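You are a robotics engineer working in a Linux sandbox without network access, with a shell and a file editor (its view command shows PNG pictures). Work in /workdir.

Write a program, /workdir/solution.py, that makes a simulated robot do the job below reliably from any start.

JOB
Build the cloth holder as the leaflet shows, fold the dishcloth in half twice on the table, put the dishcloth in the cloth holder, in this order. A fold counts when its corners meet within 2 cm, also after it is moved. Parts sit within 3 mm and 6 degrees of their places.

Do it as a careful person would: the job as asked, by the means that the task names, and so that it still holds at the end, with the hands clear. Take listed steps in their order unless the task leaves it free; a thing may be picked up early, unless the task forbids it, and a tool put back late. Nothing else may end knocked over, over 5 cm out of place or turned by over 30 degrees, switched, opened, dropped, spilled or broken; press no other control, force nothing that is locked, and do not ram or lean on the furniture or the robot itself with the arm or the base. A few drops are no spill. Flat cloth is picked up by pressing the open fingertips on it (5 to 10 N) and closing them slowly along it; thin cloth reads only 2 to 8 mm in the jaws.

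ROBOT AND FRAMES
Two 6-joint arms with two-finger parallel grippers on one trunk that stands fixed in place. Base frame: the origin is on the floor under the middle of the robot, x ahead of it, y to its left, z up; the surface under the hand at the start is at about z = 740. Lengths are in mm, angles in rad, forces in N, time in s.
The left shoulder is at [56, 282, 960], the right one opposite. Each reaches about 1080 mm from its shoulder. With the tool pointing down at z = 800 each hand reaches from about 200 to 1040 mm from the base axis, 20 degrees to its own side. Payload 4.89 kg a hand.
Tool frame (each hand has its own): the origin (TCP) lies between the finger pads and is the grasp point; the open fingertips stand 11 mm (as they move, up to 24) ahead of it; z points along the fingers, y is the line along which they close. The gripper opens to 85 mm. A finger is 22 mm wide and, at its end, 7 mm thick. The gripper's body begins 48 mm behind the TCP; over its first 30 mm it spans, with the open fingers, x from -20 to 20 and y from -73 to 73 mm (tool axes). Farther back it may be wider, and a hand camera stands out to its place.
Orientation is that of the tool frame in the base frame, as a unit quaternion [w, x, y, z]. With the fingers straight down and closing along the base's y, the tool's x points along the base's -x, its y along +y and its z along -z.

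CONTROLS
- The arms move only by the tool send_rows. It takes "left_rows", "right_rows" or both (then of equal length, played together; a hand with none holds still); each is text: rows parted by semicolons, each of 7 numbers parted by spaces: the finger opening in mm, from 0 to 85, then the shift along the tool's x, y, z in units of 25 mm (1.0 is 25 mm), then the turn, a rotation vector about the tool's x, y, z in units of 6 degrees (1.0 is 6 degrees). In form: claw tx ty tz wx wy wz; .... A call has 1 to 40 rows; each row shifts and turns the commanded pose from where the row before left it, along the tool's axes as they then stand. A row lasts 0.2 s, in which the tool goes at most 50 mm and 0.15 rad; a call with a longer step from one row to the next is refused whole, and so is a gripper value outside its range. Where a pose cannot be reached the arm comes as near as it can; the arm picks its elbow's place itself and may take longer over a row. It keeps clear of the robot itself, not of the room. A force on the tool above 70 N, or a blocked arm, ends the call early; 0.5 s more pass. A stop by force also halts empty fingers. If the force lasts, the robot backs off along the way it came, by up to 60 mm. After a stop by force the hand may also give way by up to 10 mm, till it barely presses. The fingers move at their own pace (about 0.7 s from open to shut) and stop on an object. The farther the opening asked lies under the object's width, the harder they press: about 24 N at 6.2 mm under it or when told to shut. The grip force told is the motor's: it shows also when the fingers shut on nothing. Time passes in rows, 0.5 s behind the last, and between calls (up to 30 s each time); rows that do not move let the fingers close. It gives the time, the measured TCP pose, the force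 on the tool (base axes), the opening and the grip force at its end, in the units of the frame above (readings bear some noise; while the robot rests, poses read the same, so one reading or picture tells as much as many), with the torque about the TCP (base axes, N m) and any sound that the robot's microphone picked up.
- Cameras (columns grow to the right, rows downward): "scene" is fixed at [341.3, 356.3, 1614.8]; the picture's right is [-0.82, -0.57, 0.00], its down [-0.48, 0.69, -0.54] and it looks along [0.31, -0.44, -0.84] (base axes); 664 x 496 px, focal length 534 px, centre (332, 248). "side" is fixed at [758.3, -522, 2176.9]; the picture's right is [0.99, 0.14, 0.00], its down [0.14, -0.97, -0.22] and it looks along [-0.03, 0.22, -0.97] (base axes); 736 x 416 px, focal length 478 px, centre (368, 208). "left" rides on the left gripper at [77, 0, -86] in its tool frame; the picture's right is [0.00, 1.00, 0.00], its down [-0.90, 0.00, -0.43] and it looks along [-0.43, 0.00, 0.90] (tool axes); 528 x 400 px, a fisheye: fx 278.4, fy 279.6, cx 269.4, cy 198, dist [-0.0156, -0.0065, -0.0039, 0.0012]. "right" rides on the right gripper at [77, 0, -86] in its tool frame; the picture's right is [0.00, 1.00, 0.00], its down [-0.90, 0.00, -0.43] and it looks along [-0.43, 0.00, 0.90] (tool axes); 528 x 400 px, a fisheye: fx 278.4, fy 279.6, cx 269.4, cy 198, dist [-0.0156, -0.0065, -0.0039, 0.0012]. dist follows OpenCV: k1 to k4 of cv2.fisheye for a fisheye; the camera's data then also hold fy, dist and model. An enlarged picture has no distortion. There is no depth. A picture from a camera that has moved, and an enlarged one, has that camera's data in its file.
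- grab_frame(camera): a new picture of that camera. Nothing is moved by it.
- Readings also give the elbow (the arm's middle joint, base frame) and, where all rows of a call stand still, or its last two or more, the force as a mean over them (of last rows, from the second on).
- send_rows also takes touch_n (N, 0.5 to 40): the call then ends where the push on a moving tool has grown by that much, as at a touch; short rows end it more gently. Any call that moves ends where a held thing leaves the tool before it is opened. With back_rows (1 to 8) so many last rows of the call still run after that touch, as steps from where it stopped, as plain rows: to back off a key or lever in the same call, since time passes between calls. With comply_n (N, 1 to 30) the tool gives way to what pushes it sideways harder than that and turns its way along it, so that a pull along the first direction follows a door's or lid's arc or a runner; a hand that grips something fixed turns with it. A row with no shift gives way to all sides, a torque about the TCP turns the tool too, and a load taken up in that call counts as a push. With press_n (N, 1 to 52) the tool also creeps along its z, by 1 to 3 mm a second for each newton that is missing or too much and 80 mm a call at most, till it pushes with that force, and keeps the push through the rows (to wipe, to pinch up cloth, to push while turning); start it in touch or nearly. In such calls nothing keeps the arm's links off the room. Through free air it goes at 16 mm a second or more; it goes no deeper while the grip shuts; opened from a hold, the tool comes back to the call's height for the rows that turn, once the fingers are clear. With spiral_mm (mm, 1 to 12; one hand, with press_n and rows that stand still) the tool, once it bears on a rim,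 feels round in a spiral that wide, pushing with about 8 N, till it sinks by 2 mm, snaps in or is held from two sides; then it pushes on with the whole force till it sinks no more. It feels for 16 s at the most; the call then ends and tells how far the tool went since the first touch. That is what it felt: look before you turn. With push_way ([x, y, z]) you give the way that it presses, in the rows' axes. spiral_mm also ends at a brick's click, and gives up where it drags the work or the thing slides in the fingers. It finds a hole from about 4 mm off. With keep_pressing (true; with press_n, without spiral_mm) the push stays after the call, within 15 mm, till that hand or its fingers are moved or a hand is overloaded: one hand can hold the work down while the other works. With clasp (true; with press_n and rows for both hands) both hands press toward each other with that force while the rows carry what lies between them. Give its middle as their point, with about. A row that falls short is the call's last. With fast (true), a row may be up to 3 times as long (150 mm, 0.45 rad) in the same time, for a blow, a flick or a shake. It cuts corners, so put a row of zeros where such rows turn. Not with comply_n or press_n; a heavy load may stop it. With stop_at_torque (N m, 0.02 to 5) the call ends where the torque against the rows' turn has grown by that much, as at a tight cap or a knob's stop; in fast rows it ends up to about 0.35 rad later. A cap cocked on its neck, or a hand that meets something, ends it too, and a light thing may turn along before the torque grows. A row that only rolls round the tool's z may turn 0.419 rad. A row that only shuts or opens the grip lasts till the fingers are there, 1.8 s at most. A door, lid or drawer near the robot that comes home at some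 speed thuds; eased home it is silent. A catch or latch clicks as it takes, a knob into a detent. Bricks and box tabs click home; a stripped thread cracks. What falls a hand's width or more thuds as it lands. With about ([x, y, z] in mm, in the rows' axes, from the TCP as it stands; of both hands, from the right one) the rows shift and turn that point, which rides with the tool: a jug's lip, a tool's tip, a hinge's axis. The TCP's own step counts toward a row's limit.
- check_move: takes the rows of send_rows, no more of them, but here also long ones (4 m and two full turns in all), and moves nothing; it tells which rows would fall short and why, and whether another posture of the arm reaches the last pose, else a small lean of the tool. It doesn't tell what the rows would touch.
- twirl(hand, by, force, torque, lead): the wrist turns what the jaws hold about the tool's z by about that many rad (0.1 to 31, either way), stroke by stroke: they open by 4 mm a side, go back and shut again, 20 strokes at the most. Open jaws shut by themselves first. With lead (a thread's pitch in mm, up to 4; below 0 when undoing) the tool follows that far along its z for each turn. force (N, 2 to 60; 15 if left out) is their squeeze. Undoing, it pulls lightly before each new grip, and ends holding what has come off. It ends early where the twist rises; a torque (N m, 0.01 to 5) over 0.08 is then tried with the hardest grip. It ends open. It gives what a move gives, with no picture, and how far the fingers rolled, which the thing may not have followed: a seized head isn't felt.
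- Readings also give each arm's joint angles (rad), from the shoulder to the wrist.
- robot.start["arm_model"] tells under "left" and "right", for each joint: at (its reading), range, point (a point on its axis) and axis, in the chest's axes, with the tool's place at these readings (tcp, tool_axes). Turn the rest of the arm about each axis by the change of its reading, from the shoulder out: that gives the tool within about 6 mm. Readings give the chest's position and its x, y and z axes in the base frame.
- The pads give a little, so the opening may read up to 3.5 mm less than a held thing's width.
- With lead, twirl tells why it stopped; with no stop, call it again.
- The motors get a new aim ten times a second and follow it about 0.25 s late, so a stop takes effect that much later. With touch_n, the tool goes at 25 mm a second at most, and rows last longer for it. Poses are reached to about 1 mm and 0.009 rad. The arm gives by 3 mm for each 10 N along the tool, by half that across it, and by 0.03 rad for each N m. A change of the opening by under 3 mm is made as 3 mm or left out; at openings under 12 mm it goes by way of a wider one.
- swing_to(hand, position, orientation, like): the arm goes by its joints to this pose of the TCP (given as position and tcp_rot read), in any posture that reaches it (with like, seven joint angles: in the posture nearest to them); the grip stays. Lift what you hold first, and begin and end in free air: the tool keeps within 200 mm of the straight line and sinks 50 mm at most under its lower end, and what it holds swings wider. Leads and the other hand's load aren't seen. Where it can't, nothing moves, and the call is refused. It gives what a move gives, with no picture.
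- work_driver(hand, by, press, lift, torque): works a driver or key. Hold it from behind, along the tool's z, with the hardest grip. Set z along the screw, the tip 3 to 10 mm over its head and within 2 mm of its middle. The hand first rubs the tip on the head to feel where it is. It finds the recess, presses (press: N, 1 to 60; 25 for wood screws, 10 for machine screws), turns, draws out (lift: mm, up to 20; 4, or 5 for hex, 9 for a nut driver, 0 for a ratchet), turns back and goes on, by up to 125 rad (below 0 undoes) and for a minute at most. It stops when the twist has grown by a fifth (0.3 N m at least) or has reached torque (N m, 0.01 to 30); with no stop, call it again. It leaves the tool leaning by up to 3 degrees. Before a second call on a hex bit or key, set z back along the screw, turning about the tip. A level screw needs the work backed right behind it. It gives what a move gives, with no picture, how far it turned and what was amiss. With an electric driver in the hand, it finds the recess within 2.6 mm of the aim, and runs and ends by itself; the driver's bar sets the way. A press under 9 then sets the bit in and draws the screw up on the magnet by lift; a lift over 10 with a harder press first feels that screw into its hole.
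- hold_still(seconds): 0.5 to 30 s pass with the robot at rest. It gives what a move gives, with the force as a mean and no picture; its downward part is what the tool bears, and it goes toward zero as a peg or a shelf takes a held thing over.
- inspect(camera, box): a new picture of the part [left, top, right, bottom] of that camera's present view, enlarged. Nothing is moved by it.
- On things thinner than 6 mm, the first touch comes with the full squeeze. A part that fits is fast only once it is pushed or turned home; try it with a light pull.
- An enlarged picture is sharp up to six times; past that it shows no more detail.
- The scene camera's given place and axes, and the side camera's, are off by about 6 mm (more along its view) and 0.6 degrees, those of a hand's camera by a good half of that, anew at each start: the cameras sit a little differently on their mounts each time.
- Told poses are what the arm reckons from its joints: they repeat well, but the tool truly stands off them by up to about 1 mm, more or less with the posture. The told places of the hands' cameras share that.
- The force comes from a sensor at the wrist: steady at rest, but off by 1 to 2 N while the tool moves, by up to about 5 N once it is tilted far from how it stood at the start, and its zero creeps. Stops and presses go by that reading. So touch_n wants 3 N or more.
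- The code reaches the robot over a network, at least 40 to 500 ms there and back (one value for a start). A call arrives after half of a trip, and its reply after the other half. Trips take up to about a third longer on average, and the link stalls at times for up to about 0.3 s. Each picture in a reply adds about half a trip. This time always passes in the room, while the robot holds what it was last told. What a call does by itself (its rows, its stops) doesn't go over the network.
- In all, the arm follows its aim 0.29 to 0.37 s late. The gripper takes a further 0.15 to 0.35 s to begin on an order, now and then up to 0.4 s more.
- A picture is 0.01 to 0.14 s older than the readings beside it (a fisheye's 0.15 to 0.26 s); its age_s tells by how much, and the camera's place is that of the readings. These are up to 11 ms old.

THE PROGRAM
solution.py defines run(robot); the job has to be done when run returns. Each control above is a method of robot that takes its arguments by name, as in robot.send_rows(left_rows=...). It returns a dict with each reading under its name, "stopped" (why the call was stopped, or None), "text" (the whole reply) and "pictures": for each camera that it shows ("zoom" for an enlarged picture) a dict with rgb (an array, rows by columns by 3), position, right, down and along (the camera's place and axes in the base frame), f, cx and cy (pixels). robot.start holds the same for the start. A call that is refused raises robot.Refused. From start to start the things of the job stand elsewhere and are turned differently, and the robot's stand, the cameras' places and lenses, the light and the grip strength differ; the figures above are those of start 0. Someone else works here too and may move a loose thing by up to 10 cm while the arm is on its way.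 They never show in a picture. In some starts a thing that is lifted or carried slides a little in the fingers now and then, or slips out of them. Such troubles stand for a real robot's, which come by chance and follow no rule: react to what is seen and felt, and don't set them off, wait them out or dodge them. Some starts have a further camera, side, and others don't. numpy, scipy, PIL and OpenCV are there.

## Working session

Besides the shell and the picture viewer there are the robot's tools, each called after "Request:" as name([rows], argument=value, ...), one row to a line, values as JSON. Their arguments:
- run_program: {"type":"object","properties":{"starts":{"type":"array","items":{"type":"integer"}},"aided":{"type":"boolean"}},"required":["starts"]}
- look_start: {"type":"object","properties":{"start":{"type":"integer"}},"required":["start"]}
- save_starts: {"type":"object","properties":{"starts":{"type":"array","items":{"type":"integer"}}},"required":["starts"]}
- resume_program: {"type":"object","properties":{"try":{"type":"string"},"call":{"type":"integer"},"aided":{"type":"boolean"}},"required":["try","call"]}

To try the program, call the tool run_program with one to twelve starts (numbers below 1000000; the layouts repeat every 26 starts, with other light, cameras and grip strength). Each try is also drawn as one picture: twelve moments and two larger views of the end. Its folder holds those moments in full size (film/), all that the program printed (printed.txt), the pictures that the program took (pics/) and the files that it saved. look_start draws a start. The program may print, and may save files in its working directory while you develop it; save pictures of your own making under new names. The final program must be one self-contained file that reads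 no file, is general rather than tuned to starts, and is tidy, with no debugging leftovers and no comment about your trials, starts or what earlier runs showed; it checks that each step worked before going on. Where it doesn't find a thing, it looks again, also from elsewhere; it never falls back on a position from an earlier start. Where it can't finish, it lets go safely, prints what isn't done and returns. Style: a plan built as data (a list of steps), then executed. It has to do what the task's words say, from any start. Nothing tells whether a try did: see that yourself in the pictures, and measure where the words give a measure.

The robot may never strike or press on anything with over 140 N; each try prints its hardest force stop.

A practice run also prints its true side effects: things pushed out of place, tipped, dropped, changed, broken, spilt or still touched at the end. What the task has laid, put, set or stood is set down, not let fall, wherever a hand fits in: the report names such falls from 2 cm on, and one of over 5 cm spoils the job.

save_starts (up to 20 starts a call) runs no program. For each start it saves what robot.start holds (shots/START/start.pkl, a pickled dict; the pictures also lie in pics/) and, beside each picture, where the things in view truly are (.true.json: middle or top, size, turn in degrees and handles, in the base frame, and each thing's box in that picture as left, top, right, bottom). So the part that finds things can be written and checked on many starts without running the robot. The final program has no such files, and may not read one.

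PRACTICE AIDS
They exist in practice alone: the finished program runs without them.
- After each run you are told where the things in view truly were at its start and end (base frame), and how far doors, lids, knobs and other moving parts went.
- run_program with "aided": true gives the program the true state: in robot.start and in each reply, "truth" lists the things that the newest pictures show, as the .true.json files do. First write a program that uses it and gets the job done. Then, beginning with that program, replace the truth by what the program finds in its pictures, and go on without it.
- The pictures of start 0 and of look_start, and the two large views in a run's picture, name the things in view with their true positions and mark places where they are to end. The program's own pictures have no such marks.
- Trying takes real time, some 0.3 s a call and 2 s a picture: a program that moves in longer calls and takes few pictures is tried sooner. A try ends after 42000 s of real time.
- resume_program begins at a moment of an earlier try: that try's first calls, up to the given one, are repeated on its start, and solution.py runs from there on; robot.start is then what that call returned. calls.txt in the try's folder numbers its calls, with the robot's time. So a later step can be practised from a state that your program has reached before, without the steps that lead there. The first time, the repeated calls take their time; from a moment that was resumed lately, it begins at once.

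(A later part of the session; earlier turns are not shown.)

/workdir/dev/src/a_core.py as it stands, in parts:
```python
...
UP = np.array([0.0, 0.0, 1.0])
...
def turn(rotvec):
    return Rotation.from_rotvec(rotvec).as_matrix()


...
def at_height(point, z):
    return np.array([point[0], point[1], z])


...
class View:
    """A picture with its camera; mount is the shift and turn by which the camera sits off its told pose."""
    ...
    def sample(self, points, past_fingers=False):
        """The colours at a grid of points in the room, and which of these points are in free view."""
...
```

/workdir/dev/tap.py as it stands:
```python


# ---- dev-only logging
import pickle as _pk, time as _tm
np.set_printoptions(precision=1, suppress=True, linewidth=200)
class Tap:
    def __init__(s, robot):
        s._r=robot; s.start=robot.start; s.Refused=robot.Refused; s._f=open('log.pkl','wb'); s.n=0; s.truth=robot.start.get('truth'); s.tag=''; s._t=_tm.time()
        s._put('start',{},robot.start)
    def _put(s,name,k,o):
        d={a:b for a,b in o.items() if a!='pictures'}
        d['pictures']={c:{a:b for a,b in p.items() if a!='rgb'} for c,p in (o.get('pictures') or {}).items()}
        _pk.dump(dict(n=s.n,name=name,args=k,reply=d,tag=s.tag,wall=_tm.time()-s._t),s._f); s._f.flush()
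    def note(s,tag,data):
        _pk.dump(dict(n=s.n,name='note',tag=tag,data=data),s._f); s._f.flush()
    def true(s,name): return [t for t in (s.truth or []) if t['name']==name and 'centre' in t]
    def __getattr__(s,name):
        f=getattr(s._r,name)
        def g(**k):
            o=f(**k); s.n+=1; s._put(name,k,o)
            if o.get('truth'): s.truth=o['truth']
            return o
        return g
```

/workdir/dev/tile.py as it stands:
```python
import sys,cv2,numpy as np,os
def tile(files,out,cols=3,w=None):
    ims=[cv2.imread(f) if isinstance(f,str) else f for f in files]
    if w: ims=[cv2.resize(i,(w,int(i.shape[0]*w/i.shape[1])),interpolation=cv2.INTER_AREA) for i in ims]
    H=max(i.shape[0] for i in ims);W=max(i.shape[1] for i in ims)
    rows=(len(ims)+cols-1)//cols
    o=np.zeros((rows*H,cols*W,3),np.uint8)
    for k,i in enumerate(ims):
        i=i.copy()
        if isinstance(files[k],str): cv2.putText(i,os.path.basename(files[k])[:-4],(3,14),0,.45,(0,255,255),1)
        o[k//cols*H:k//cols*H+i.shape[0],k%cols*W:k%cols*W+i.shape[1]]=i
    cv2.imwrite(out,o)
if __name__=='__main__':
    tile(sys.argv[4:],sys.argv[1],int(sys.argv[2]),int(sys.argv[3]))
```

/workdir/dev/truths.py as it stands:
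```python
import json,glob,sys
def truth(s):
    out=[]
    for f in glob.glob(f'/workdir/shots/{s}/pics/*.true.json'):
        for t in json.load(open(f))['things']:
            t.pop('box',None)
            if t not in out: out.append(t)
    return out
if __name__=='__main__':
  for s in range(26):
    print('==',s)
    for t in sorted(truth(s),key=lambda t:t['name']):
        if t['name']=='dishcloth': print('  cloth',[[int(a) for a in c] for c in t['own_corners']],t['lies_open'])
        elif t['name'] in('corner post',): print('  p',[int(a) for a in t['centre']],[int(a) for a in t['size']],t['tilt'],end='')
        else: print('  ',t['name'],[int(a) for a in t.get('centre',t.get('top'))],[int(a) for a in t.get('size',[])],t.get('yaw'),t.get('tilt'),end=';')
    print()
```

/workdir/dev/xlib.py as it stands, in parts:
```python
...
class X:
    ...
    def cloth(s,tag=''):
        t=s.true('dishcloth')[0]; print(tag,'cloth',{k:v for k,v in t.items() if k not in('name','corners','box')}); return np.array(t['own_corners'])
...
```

```bash
cd /workdir
cat > dev/lg.py <<'E'
import pickle,glob,cv2,numpy as np,sys,os
from scipy.spatial.transform import Rotation
np.set_printoptions(precision=1, suppress=True, linewidth=220)
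def load(run):
    if not os.path.isdir(run): run=sorted(glob.glob(f'/workdir/runs/*{run}'))[-1]
    out=[]
    with open(run+'/log.pkl','rb') as f:
        while True:
            try: e=pickle.load(f)
            except EOFError: break
            e['run']=run; out.append(e)
    return out
def pic(e,cam=None):
    P=e['reply']['pictures']; cam=cam or next(iter(P))
    return dict(P[cam],rgb=cv2.imread(f"{e['run']}/pics/{e['n']:03d}_{cam}.png")[...,::-1].copy())
def pics(L,tag=None,cam=None): return [e for e in L if e['name'] in('inspect','grab_frame') and (tag is None or e['tag']==tag) and (cam is None or e['args']['camera']==cam)]
def true(e,name): return [t for t in e['reply'].get('truth') or [] if t['name']==name and 'centre' in t]
def pose(e,h):
    r=e['reply']; w,x,y,z=r[h+'_tcp_rot']; return np.array(r[h+'_position']),Rotation.from_quat([x,y,z,w]).as_matrix()
def extra(r): return {k:v for k,v in r.items() if not k.startswith(('left_','right_','chest','left joints','right joints','stopped in','stops so far')) and k not in('text','truth','pictures','time_s','arm_model') and v is not None}
def events(L,lo=0,hi=1e9,allc=False):
    last={}
    for e in L:
        if e['name']=='note': continue
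        r=e['reply']; ch=[]
        for t in r.get('truth') or []:
            if 'centre' not in t: continue
            k=(t['name'],tuple(t['centre']),t.get('yaw'),t.get('tilt'))
            if k not in last and e['n']>0: ch.append(f"{t['name'].split()[-1]}{[int(v) for v in t['centre']]} y{t.get('yaw')} t{t.get('tilt')}")
            last[k]=1
        if lo<=e['n']<=hi and (ch or allc or r.get('stopped')):
            hs=[h for h in('left','right') if h+'_rows' in e['args']]
            s=' '.join(f"{h[0]}{np.array(r[h+'_position'])} w{r[h+'_width']} F{np.array(r[h+'_wrist_force'])}" for h in hs if h+'_position' in r)
            x=extra(r) if e['name']=='send_rows' else ''
            print(e['n'],e['tag'][:18],e['name'][:4],r.get('time_s'),s,'|',*ch,str(x)[:260] if x else '')
if __name__=='__main__':
    a=sys.argv; events(load(a[1]),int(a[2]) if len(a)>2 else 0,int(a[3]) if len(a)>3 else 1e9,len(a)>4)
E
python3 dev/lg.py 017_start49 17 30 a; echo; python3 dev/lg.py 017_start43 57 66 a; echo;  python3 dev/lg.py 017_start40 55 68 a; echo; python3 dev/lg.py 017_start33 57 72 a
```

```text
17 posts insp None  | 
18 post send 27.2 r[ 525.2 -255.1  880.1] w40.0 F[ 0.1 -0.4  0.7] | 
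19 post insp None  | 
20 post send 28.9 r[ 554.9 -254.6  794. ] w40.0 F[0.6 0.1 0.2] | 
21 post send 30.5 r[ 555.8 -254.7  794. ] w14.0 F[ 0.2 -0.4  0.6] | 
22 carry send 32.0 r[ 561.8 -135.5  824.7] w0.0 F[-0.1  0.1 -0.8] | post[591, -158, 752] y133.0 t90 {'stopped': 'stopped in row 5 (right hand): the held thing left the tool; the commanded pose is now the measured one'}
23 carry send 33.5 r[ 561.9 -135.5  824.8] w40.0 F[ 0.1 -0.3 -0.3] | post[592, -159, 752] y133.0 t90 
24 lost send 35.2 r[ 601.5 -135.4  957.4] w40.0 F[0.1 0.2 0. ] | 
25 lost insp None  | 
26 post send 37.2 r[ 584.2 -255.3  880.6] w40.0 F[0.3 0.  0.3] | 
27 post insp None  | 
28 post send 39.0 r[ 614.9 -254.7  793.4] w40.0 F[0.1 0.3 0.7] | 
29 post send 40.5 r[ 615.  -254.7  793.3] w14.0 F[0.2 0.3 0.3] | 
30 carry send 42.8 r[624.7 -49.2 825.5] w14.0 F[ 0.1 -0.8  0.4] | post[625, -49, 816] y-90.0 t1 

57 oncloth insp None  | 
58 rail send 91.6 r[ 763.5 -638.6  964.4] w40.3 F[0.6 0.3 0.7] | 
59 rail insp None  | 
60 rail send 94.5 r[ 736.7 -607.6  772.9] w36.4 F[0.2 0.1 0.4] | 
61 rail send 96.0 r[ 736.6 -607.7  773. ] w14.0 F[0.1 0.1 0.6] | rail[737, -608, 753] y-140.0 t3 
62 railcarry send 97.5 r[ 737.1 -634.2  850.8] w0.0 F[-0.2 -0.2  0.5] | rail[739, -608, 753] y-139.0 t4 {'stopped': 'stopped in row 5 (right hand): the held thing left the tool; the commanded pose is now the measured one'}
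63 railcarry send 99.2 r[ 737.1 -634.6  850.5] w40.0 F[0.3 0.2 0.3] | 
64 lost send 101.9 r[ 777.  -634.1  957.1] w40.0 F[ 0.2 -0.2 -0.4] | 
65 lost insp None  | 
66 rail send 104.1 r[ 832.1 -473.1  969.7] w40.0 F[ 0.  -0.4  0.4] | 

55 oncloth insp None  | 
56 oncloth send 83.1 r[ 650.7 -235.3  969.3] w39.7 F[-0.1 -0.1  0.2] | 
57 oncloth insp None  | 
58 rail send 87.2 r[ 670.6 -669.4  962.8] w39.7 F[-0.1  0.6  0.3] | 
59 rail insp None  | 
60 rail send 90.0 r[ 634.9 -653.2  771.8] w35.5 F[ 0.5 -0.5  0.6] | rail[576, -713, 747] y-141.0 t0 
61 rail send 91.5 r[ 634.8 -653.2  771.7] w0.0 F[ 0.5 -0.5  0.9] | rail[575, -713, 747] y-141.0 t0 
62 railcarry send 93.5 r[ 635.2 -733.7  850.5] w0.0 F[-0.1  0.1  0.2] | 
63 railcarry grab None  | 
64 railcarry send 95.6 r[ 635.  -652.8  777.3] w0.0 F[-0.6  0.2  0.9] | 
65 set send 97.2 r[ 634.8 -653.2  766.8] w0.0 F[ 0.2 -0.1  0.8] | 
66 set send 98.7 r[ 634.7 -653.2  766.8] w35.8 F[ 0.1 -0.1  0.7] | 
67 rail send 101.1 r[ 685.3 -519.3  969.2] w35.8 F[-0.2 -0.3  0. ] | 
68 rail insp None  | 

57 oncloth insp None  | 
58 rail send 89.3 r[ 738.6 -497.8  964.9] w40.5 F[ 0.3  0.1 -0.5] | 
59 rail insp None  | 
60 rail send 92.2 r[ 720.4 -462.7  773. ] w36.5 F[ 0.4 -0.2 -0.1] | 
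61 rail send 93.8 r[ 719.9 -462.6  772.9] w14.1 F[ 0.3 -0.1  0.3] | 
62 railcarry send 95.8 r[ 720.3 -542.1  850.1] w14.1 F[ 0.  -0.3 -1.1] | rail[720, -542, 831] y-152.0 t4 
63 railcarry grab None  | 
64 railcarry send 98.0 r[ 720.4 -462.1  778.9] w14.1 F[ 0.2 -0.1 -0.6] | rail[720, -462, 759] y-152.0 t4 
65 set send 99.6 r[ 720.  -462.1  772.7] w14.1 F[ 0.6 -0.2  0. ] | rail[720, -462, 753] y-152.0 t3 {'stopped': "stopped in row 4 (right hand): the force on the tool changed by as much as was asked; the commanded pose now lies on the row's line, as far along as the tool got"}
66 set send 101.0 r[ 720.  -462.1  772.7] w35.9 F[ 0.5 -0.4 -0.4] | rail[719, -462, 753] y-152.0 t4 
67 rail send 104.2 r[ 786.8 -323.7  969.1] w35.9 F[-0.4 -0.5 -0.4] | 
68 rail insp None  | 
69 rail send 106.9 r[ 747.3 -323.7  785.6] w37.6 F[-5.  -4.9 19.5] | rail[719, -335, 757] y-93.0 t0 
70 rail send 109.6 r[ 747.1 -323.8  786.8] w40.1 F[0.1 0.3 2.8] | rail[719, -338, 760] y-93.0 t19 
71 lost send 111.6 r[ 786.7 -326.2  947.3] w40.1 F[ 0.1 -0.2 -0.5] | 
```

```bash
cd /workdir && python3 - <<'E'
import sys; sys.path.insert(0,'dev')
from lg import *
for s in (26,35,40,45,49,33,43,44):
    L=load(f'017_start{s}'); o=[]
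    for e in L:
        if e['name']=='send_rows' and e['reply']['right_width']<16:
            p,R=pose(e,'right'); T=true(e,'corner post')+true(e,'holder rail'); t=min(T,key=lambda t:np.linalg.norm(t['centre']-p))
            d=np.round(R.T@(t['centre']-p)).astype(int); o.append(f"{e['n']}:{d[0]},{d[1]},{d[2]}t{t['tilt']}")
    print(s,L[-1]['reply'].get('right_finger_force'),max(e['reply'].get('right_finger_force',0) for e in L),' '.join(o))
E
```

```text
26 0.0 44.2 21:0,0,10t0 22:0,0,9t1 24:0,0,10t0 25:1,0,10t0 30:1,0,10t0 31:1,0,10t1 33:0,0,10t0 34:0,0,10t0 39:1,0,10t0 40:1,0,9t1 42:1,0,10t1 43:1,-1,10t0 48:0,0,10t1 49:0,-1,11t1 51:1,-1,10t1 52:1,0,10t12 61:1,0,20t4 62:0,-1,20t4 64:0,0,20t4 65:0,0,20t4 70:-1,0,20t0 71:-1,-1,20t1 73:-1,-1,21t1 74:-1,-1,20t0
35 0.1 43.2 21:0,0,10t1 22:0,0,10t1 24:0,0,10t1 25:-1,1,10t0 30:0,0,9t0 31:0,0,9t0 33:0,0,10t0 34:0,1,9t0 39:1,1,10t1 40:0,1,10t1 42:0,0,10t0 43:0,0,10t0 48:0,0,9t0 49:1,0,9t0 51:0,1,9t0 52:0,1,9t12 61:-2,0,20t2 62:-2,0,20t2 64:-2,0,20t2 65:-2,1,20t2 70:0,1,20t0 71:0,0,19t0 73:0,0,19t1 74:0,0,20t0
40 0.1 25.2 21:0,-1,10t1 22:0,0,11t0 24:0,0,10t1 25:0,0,10t0 30:0,0,10t1 31:0,-1,10t1 33:0,0,9t1 34:0,0,9t1 39:0,-1,9t0 40:0,0,10t1 42:0,0,9t0 43:0,0,9t0 48:0,-1,10t0 49:1,-1,10t1 51:0,-1,10t0 52:0,0,10t12 61:30,-79,25t0 62:63,-7,104t0 64:31,-79,31t0 65:31,-79,20t0 70:-1,-1,20t0 71:-1,0,20t0 73:-1,0,20t0 74:-1,0,20t0
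45 0.0 38.5 21:0,0,9t1 22:0,0,9t0 24:-1,-1,10t1 25:0,0,9t0 30:0,0,10t1 31:0,0,10t1 33:-1,0,10t1 34:0,0,10t1 39:0,0,11t1 40:0,0,10t1 42:-1,0,10t1 43:0,1,11t0 48:0,0,10t0 49:1,0,10t0 51:1,0,10t0 52:0,0,10t11 61:0,0,20t3 62:-1,-1,20t3 64:0,0,20t3 65:0,0,20t3 70:0,0,20t0 71:-1,0,20t0 73:-1,0,19t0 74:0,0,20t0
49 0.0 33.2 21:1,0,10t0 22:-29,-23,73t90 29:0,0,9t0 30:0,0,10t1 32:0,0,9t0 33:0,1,9t0 38:0,0,10t0 39:0,0,10t0 41:0,0,10t0 42:1,0,10t0 47:0,0,10t0 48:0,0,10t1 50:0,0,10t1 51:0,0,9t12 60:0,0,20t0 61:0,0,20t0 63:0,0,20t0 64:1,0,20t0 69:0,0,20t0 70:0,0,20t1 72:1,-1,20t0 73:0,0,20t0
33 0.1 35.3 21:0,0,9t0 22:0,0,9t0 24:0,0,9t0 25:0,-1,10t0 30:0,-1,9t1 31:0,0,9t1 33:0,0,10t1 34:0,-1,9t0 39:0,0,10t0 40:0,0,9t1 42:1,-1,10t1 43:0,0,10t1 48:-1,0,9t0 49:0,0,10t0 51:0,-1,10t1 52:0,-1,10t12 61:1,0,20t4 62:0,0,19t4 64:0,0,20t4 65:0,0,20t3
43 0.0 25.4 21:0,-1,10t0 22:0,0,10t1 24:-1,0,10t0 25:0,0,10t0 30:0,0,9t1 31:1,0,9t1 33:0,0,9t0 34:1,0,9t0 39:-1,-1,10t0 40:0,0,10t1 42:0,-1,10t0 43:0,0,9t0 48:0,0,10t1 49:0,0,10t0 51:-1,0,11t1 52:0,0,10t11 61:-1,0,20t3 62:19,18,98t4 69:1,0,19t0 70:2,-1,19t1 72:2,0,19t0 73:2,0,19t0
44 0.1 37.2 21:0,1,10t0 22:1,0,10t1 24:0,0,9t0 25:0,0,10t0 30:0,1,10t1 31:0,1,11t0 33:0,1,11t1 34:0,0,10t1 39:0,0,9t1 40:0,0,10t1 42:0,0,9t0 43:0,1,9t0 48:0,1,10t1 49:1,0,10t1 51:1,0,10t0 52:1,0,9t11 61:0,0,20t0 62:0,1,20t0 64:0,0,20t2 65:0,0,21t3 70:0,1,20t0 71:0,1,20t1 73:0,1,20t1 74:0,1,20t0
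```

```bash
cd /workdir && python3 - <<'E'
import sys; sys.path.insert(0,'dev')
from lg import *
from tile import tile
fs=[]
for s,idx in ((26,[0,1,2,3,4,5]),(45,[8,9,10,11,18,19]),(43,[8,9,16,17,18,20])):
    P=pics(load(f'017_start{s}'))
    fs+=[pic(P[i])['rgb'][...,::-1] for i in idx]
tile(fs,'view/a.png',6,330)
E
```

```text
[ WARN:0@0.242] global loadsave.cpp:275 findDecoder imread_('/workdir/runs/017_start26/pics/008_zoom.png'): can't open/read file: check file path/integrity
Traceback (most recent call last):
  File "<stdin>", line 7, in <module>
  File "/workdir/dev/lg.py", line 15, in pic
    return dict(P[cam],rgb=cv2.imread(f"{e['run']}/pics/{e['n']:03d}_{cam}.png")[...,::-1].copy())
                           ~~~~~~~~~~~~~~~~~~~~~~~~~~~~~~~~~~~~~~~~~~~~~~~~~~~~~^^^^^^^^^^
TypeError: 'NoneType' object is not subscriptable
```

View /workdir/view/a.png

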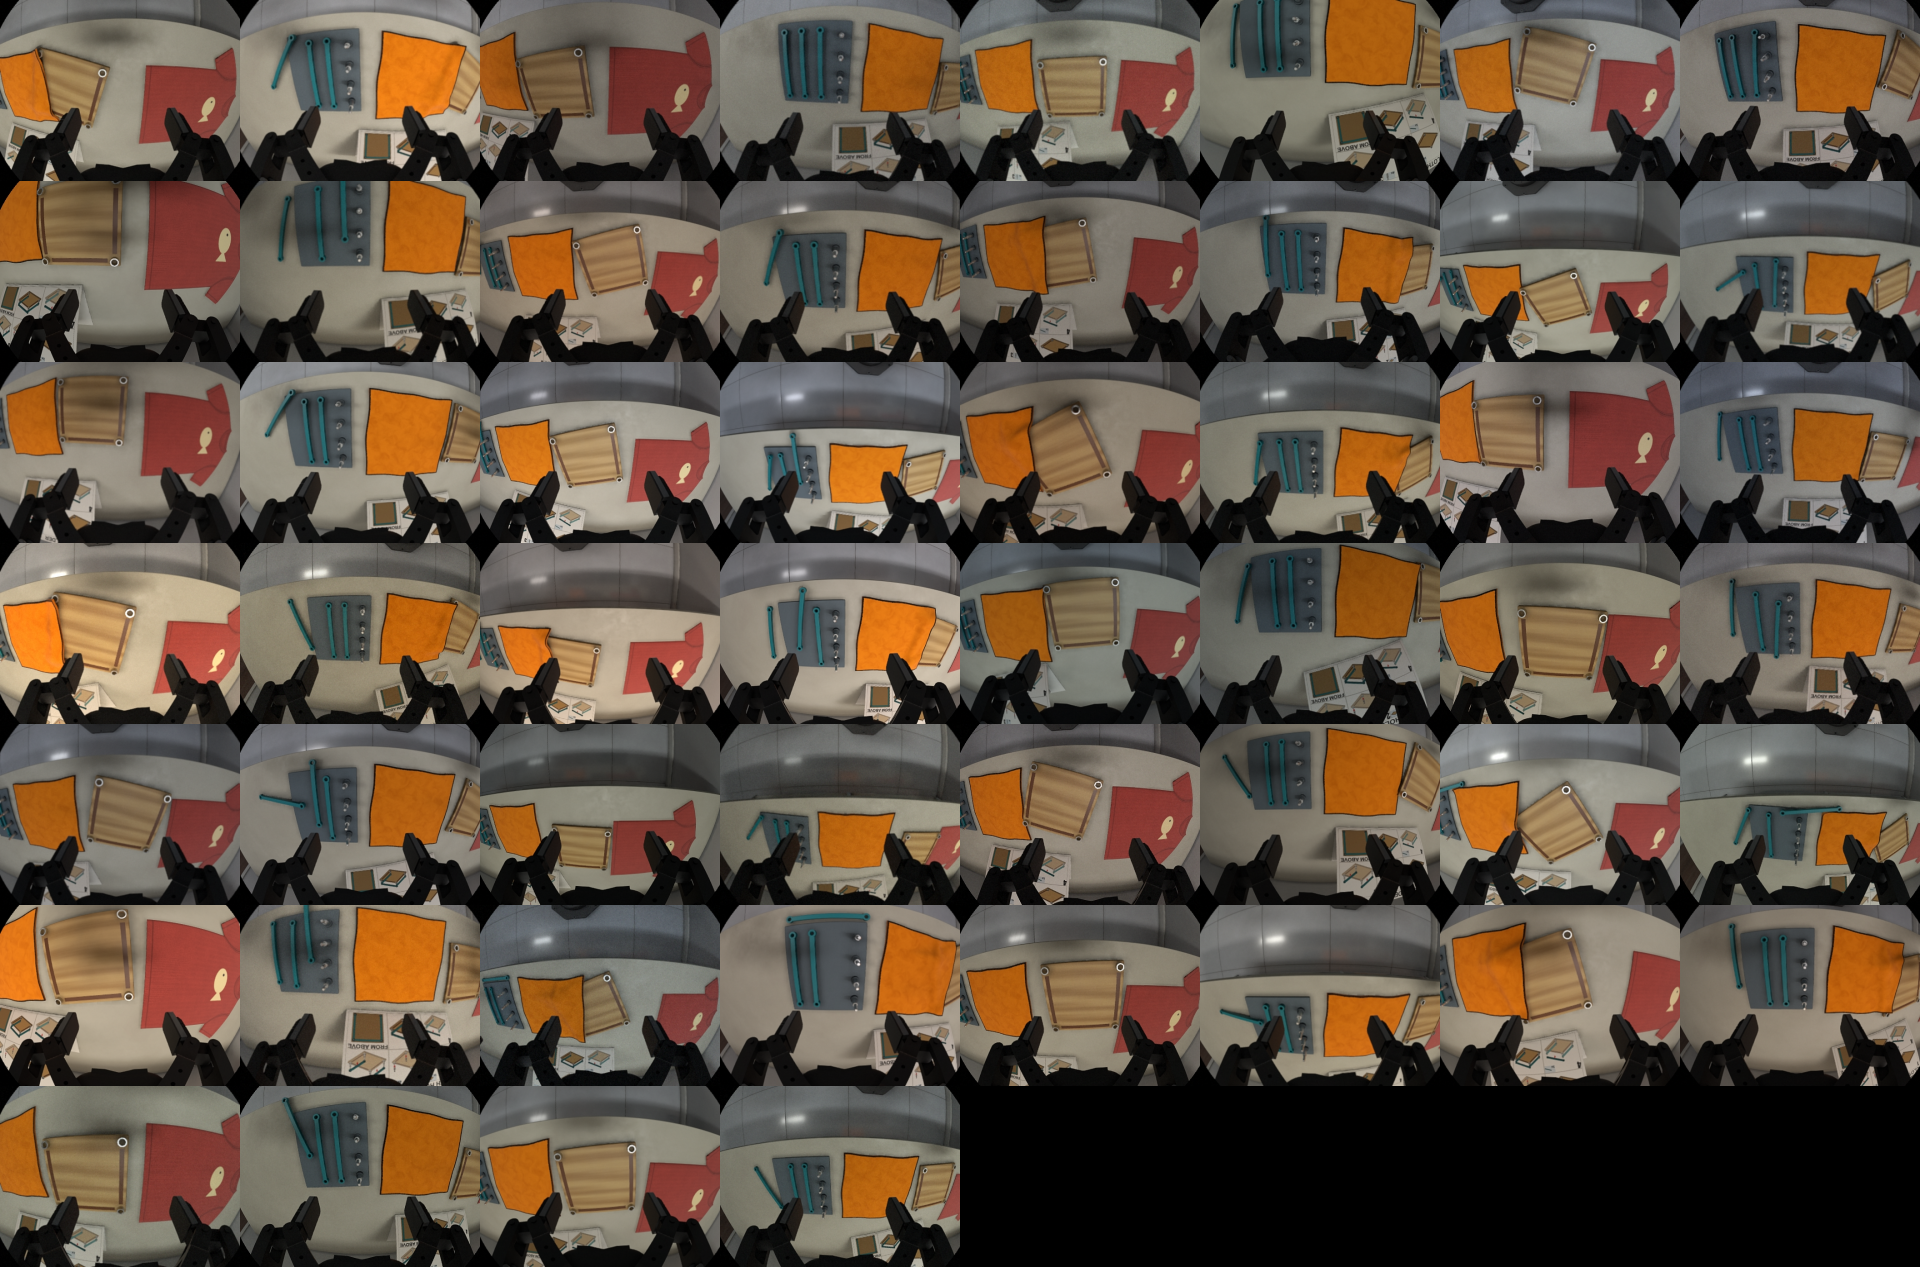

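```bash
cd /workdir && ls runs/017_start26/pics/*.png | xargs -n1 basename | tr '\n' ' '; head -14 runs/017_start26/calls.txt | cut -c1-100; python3 - <<'E'
import re
s=open('dev/lg.py').read()
s=s.replace("    return out\n","""    F=sorted((f for f in glob.glob(run+'/pics/*.png') if not os.path.basename(f).startswith('000_')),key=lambda f:int(os.path.basename(f).split('_')[0]))
    P=[e for e in out if e['name'] in('inspect','grab_frame')]
    for e,f in zip(P[::-1],F[::-1]): e['file']=f
    return out
""",1)
s=s.replace("""cv2.imread(f"{e['run']}/pics/{e['n']:03d}_{cam}.png")""","""cv2.imread(e.get('file') or f"{e['run']}/pics/000_{cam}.png")""")
open('dev/lg.py','w').write(s)
import sys; sys.path.insert(0,'dev')
from lg import *
from tile import tile
fs=[]
for s,idx in ((26,[0,1,2,3,4,5]),(45,[8,9,10,11,18,19]),(43,[8,9,16,17,18,20])):
    P=pics(load(f'017_start{s}')); print(len(P),P[0]['file'],P[-1]['file'],P[-1]['n'])
    fs+=[pic(P[i])['rgb'][...,::-1] for i in idx]
tile(fs,'view/a.png',6,330)
E
```

```text
000_left.png 000_right.png 000_scene.png 000_side.png 002_left.png 003_right.png 005_zoom.png 006_zoom.png 009_zoom.png 010_zoom.png 013_zoom.png 014_zoom.png 018_zoom.png 020_zoom.png 023_zoom.png 028_zoom.png 034_zoom.png 039_zoom.png 046_zoom.png 051_zoom.png 058_zoom.png 063_zoom.png 069_zoom.png 071_zoom.png 074_zoom.png 079_right.png 085_zoom.png 090_right.png 1 2.0 s send_rows
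2 2.3 s grab_frame
3 2.6 s grab_frame
4 4.7 s send_rows
5 4.9 s inspect
6 5.2 s inspect
7 8.6 s send_rows
8 8.9 s inspect
9 9.1 s inspect
10 14.5 s send_rows
11 14.7 s inspect
12 15.0 s inspect
13 18.8 s send_rows
14 22.0 s send_rows
24 /workdir/runs/017_start26/pics/002_left.png /workdir/runs/017_start26/pics/090_right.png 72
24 /workdir/runs/017_start45/pics/002_left.png /workdir/runs/017_start45/pics/089_right.png 72
24 /workdir/runs/017_start43/pics/002_left.png /workdir/runs/017_start43/pics/088_right.png 71
```

View /workdir/view/a.png

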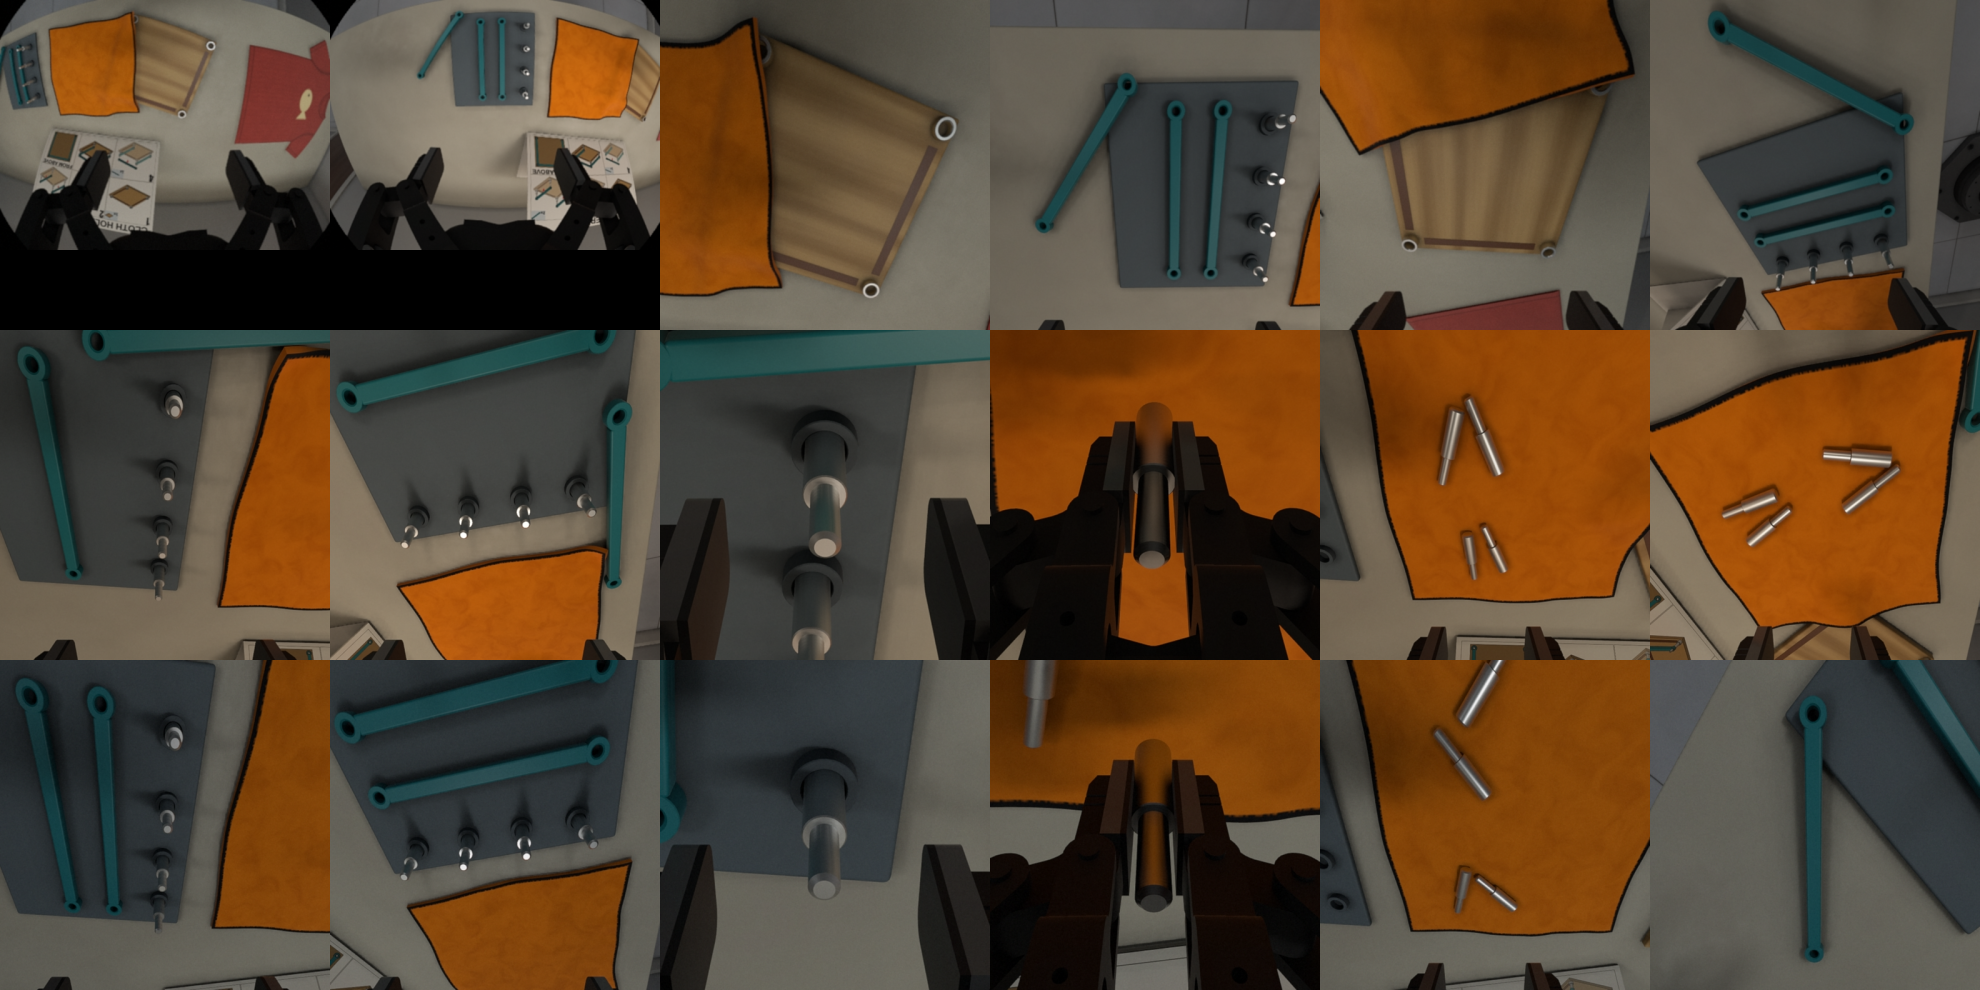

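```bash
cd /workdir && cat > dev/colstat.py <<'E'
import sys; sys.path.insert(0,'dev')
from lg import *
exec(open('dev/src/a_core.py').read())
from truths import truth
S={k:[] for k in('cloth','wood','stripe','rail','board','shirt','table')}
rng=np.random.default_rng(0)
def chroma(rgb):
    l=np.log(rgb+12); return np.stack([l[...,0]-l[...,1],l[...,1]-l[...,2]],-1)
for s in range(26):
    d=pickle.load(open(f'shots/{s}/start.pkl','rb')); T=truth(s)
    g=lambda n:[t for t in T if t['name']==n and 'centre' in t]
    for h in('left','right'):
        v=View(d['pictures'][h],np.zeros(6))
        c=np.array(g('dishcloth')[0]['centre'])
        px,seen=v.sample(np.stack([*np.meshgrid(np.arange(-150,200,5)+c[0],np.arange(-800,800,5)+c[1]),np.full((320,70),740)],-1))
        px=px[seen]; ch=chroma(px); grey=px[(np.abs(ch).max(1)<.25)]; grey=grey[grey[:,1]>np.percentile(grey[:,1],50)]; W=np.median(grey,0)
        v.rgb=v.rgb/W*128
        def add(k,P):
            px,seen=v.sample(P[None]); 
            if seen.sum()>20:
                x=np.c_[chroma(px[seen]),px[seen][:,1]]; S[k].append(np.percentile(x,[15,50,85],axis=0))
        def box(t,a,b,z,o=(0,0)):
            return at_height(t['centre'],z)+(np.c_[rng.uniform(-1,1,(200,2))*[a,b]+o,np.zeros(200)])@turn(np.radians(t.get('yaw',-90)+90)*UP).T
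        add('cloth',box(g('dishcloth')[0],120,120,745))
        if h=='left':
            add('wood',box(g('cloth holder')[0],85,45,754,(0,40))); add('stripe',box(g('cloth holder')[0],70,1,754,(0,104)))
            add('shirt',box(dict(centre=c+[80,520,0]),100,40,743))
        else:
            for t in g('holder rail'): add('rail',box(t,80,1,t['centre'][2]+5))
            for t in g('rail board'): add('board',box(t,100,8,750,(0,55)))
            add('table',box(dict(centre=c+[80,-620,0]),100,40,740))
np.set_printoptions(precision=2)
for k,x in S.items():
    x=np.array(x); print(k,len(x),'lo',np.percentile(x[:,0],5,axis=0),'med',np.percentile(x[:,1],[0,5,50,95,100],axis=0).T.round(2).tolist(),'hi',np.percentile(x[:,2],95,axis=0))
E
python3 dev/colstat.py
```

```text
cloth 48 lo [ 0.51  1.07 77.99] med [[0.5, 0.52, 0.54, 0.55, 0.56], [1.09, 1.13, 1.27, 1.39, 1.49], [83.29, 86.18, 93.91, 107.82, 111.65]] hi [  0.57   1.46 113.17]
wood 23 lo [ 0.13  0.21 70.52] med [[0.13, 0.15, 0.16, 0.17, 0.17], [0.22, 0.22, 0.24, 0.26, 0.29], [79.23, 83.56, 110.59, 115.48, 116.04]] hi [  0.19   0.28 124.66]
stripe 23 lo [ 0.13 -0.   54.96] med [[0.14, 0.14, 0.19, 0.24, 0.26], [0.01, 0.02, 0.06, 0.15, 0.16], [51.07, 61.15, 72.91, 80.56, 106.04]] hi [ 0.26  0.16 93.4 ]
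rail 69 lo [-0.98 -0.16 45.94] med [[-1.02, -0.92, -0.8, -0.41, -0.04], [-0.15, -0.15, -0.14, -0.1, -0.02], [35.39, 63.28, 90.79, 99.13, 110.65]] hi [ -0.34  -0.08 103.64]
board 23 lo [-0.67 -0.15 55.49] med [[-0.63, -0.13, -0.12, -0.11, -0.1], [-0.14, -0.14, -0.13, -0.13, -0.12], [56.44, 66.12, 70.79, 79.13, 81.82]] hi [-0.08 -0.1  89.2 ]
shirt 18 lo [ 0.69 -0.01 45.49] med [[0.7, 0.7, 0.72, 0.74, 0.75], [0.01, 0.01, 0.02, 0.03, 0.03], [47.73, 47.85, 51.96, 53.68, 54.2]] hi [ 0.76  0.04 55.25]
table 19 lo [ -0.01  -0.01 111.58] med [[-0.0, -0.0, -0.0, 0.0, 0.0], [-0.0, -0.0, 0.0, 0.0, 0.01], [115.44, 122.37, 127.37, 129.56, 130.29]] hi [  0.01   0.02 131.1 ]
```

```bash
cd /workdir && cat > dev/geo.py <<'E'
import sys; sys.path.insert(0,'dev')
from lg import *
from tile import tile
exec(open('dev/src/a_core.py').read())
def ortho(v,c,yaw,half,n=600):
    g=(np.arange(n)+.5)/n*2*half-half; U,V=np.meshgrid(g,g,indexing='ij')
    im,_=v.sample(c+np.stack([U,V,0*U],-1)@turn(yaw*UP).T); im=np.ascontiguousarray(np.clip(im*1.7,0,255).astype(np.uint8)[...,::-1])
    for k in np.arange(-half,half+1,5 if half<60 else 10):
        p=int((k+half)/2/half*n)
        for q in range(0,n,6): im[min(p,n-1),q]=(0,255,0); im[q,min(p,n-1)]=(0,255,0)
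    return im
O=pickle.load(open('runs/016_start3/log.pkl','rb')); z=np.zeros(6); yaw=np.radians(-15); c=np.array([562,319,754.]); Q=turn(yaw*UP)
ims=[ortho(View(O[8][1],z),c+Q@[100,100,0],yaw,30),ortho(View(O[8][1],z),c+Q@[104,104,14],yaw,15),ortho(View(O[7][1],z),np.array([482,-218,818.]),0,15),ortho(View(O[7][1],z),np.array([482,-218,790.]),0,15)]
p,R=O[17][2]; ims.append(ortho(View(O[17][1],z),p+R@[84,0,13],yaw,15))
e=pics(load('017_start45'),'oncloth')[0]; ims.append(ortho(View(pic(e),z),np.array([746,-138,751.]),0,50))
tile(ims,'view/a.png',3)
E
python3 dev/geo.py
```

```text
(no output)
```

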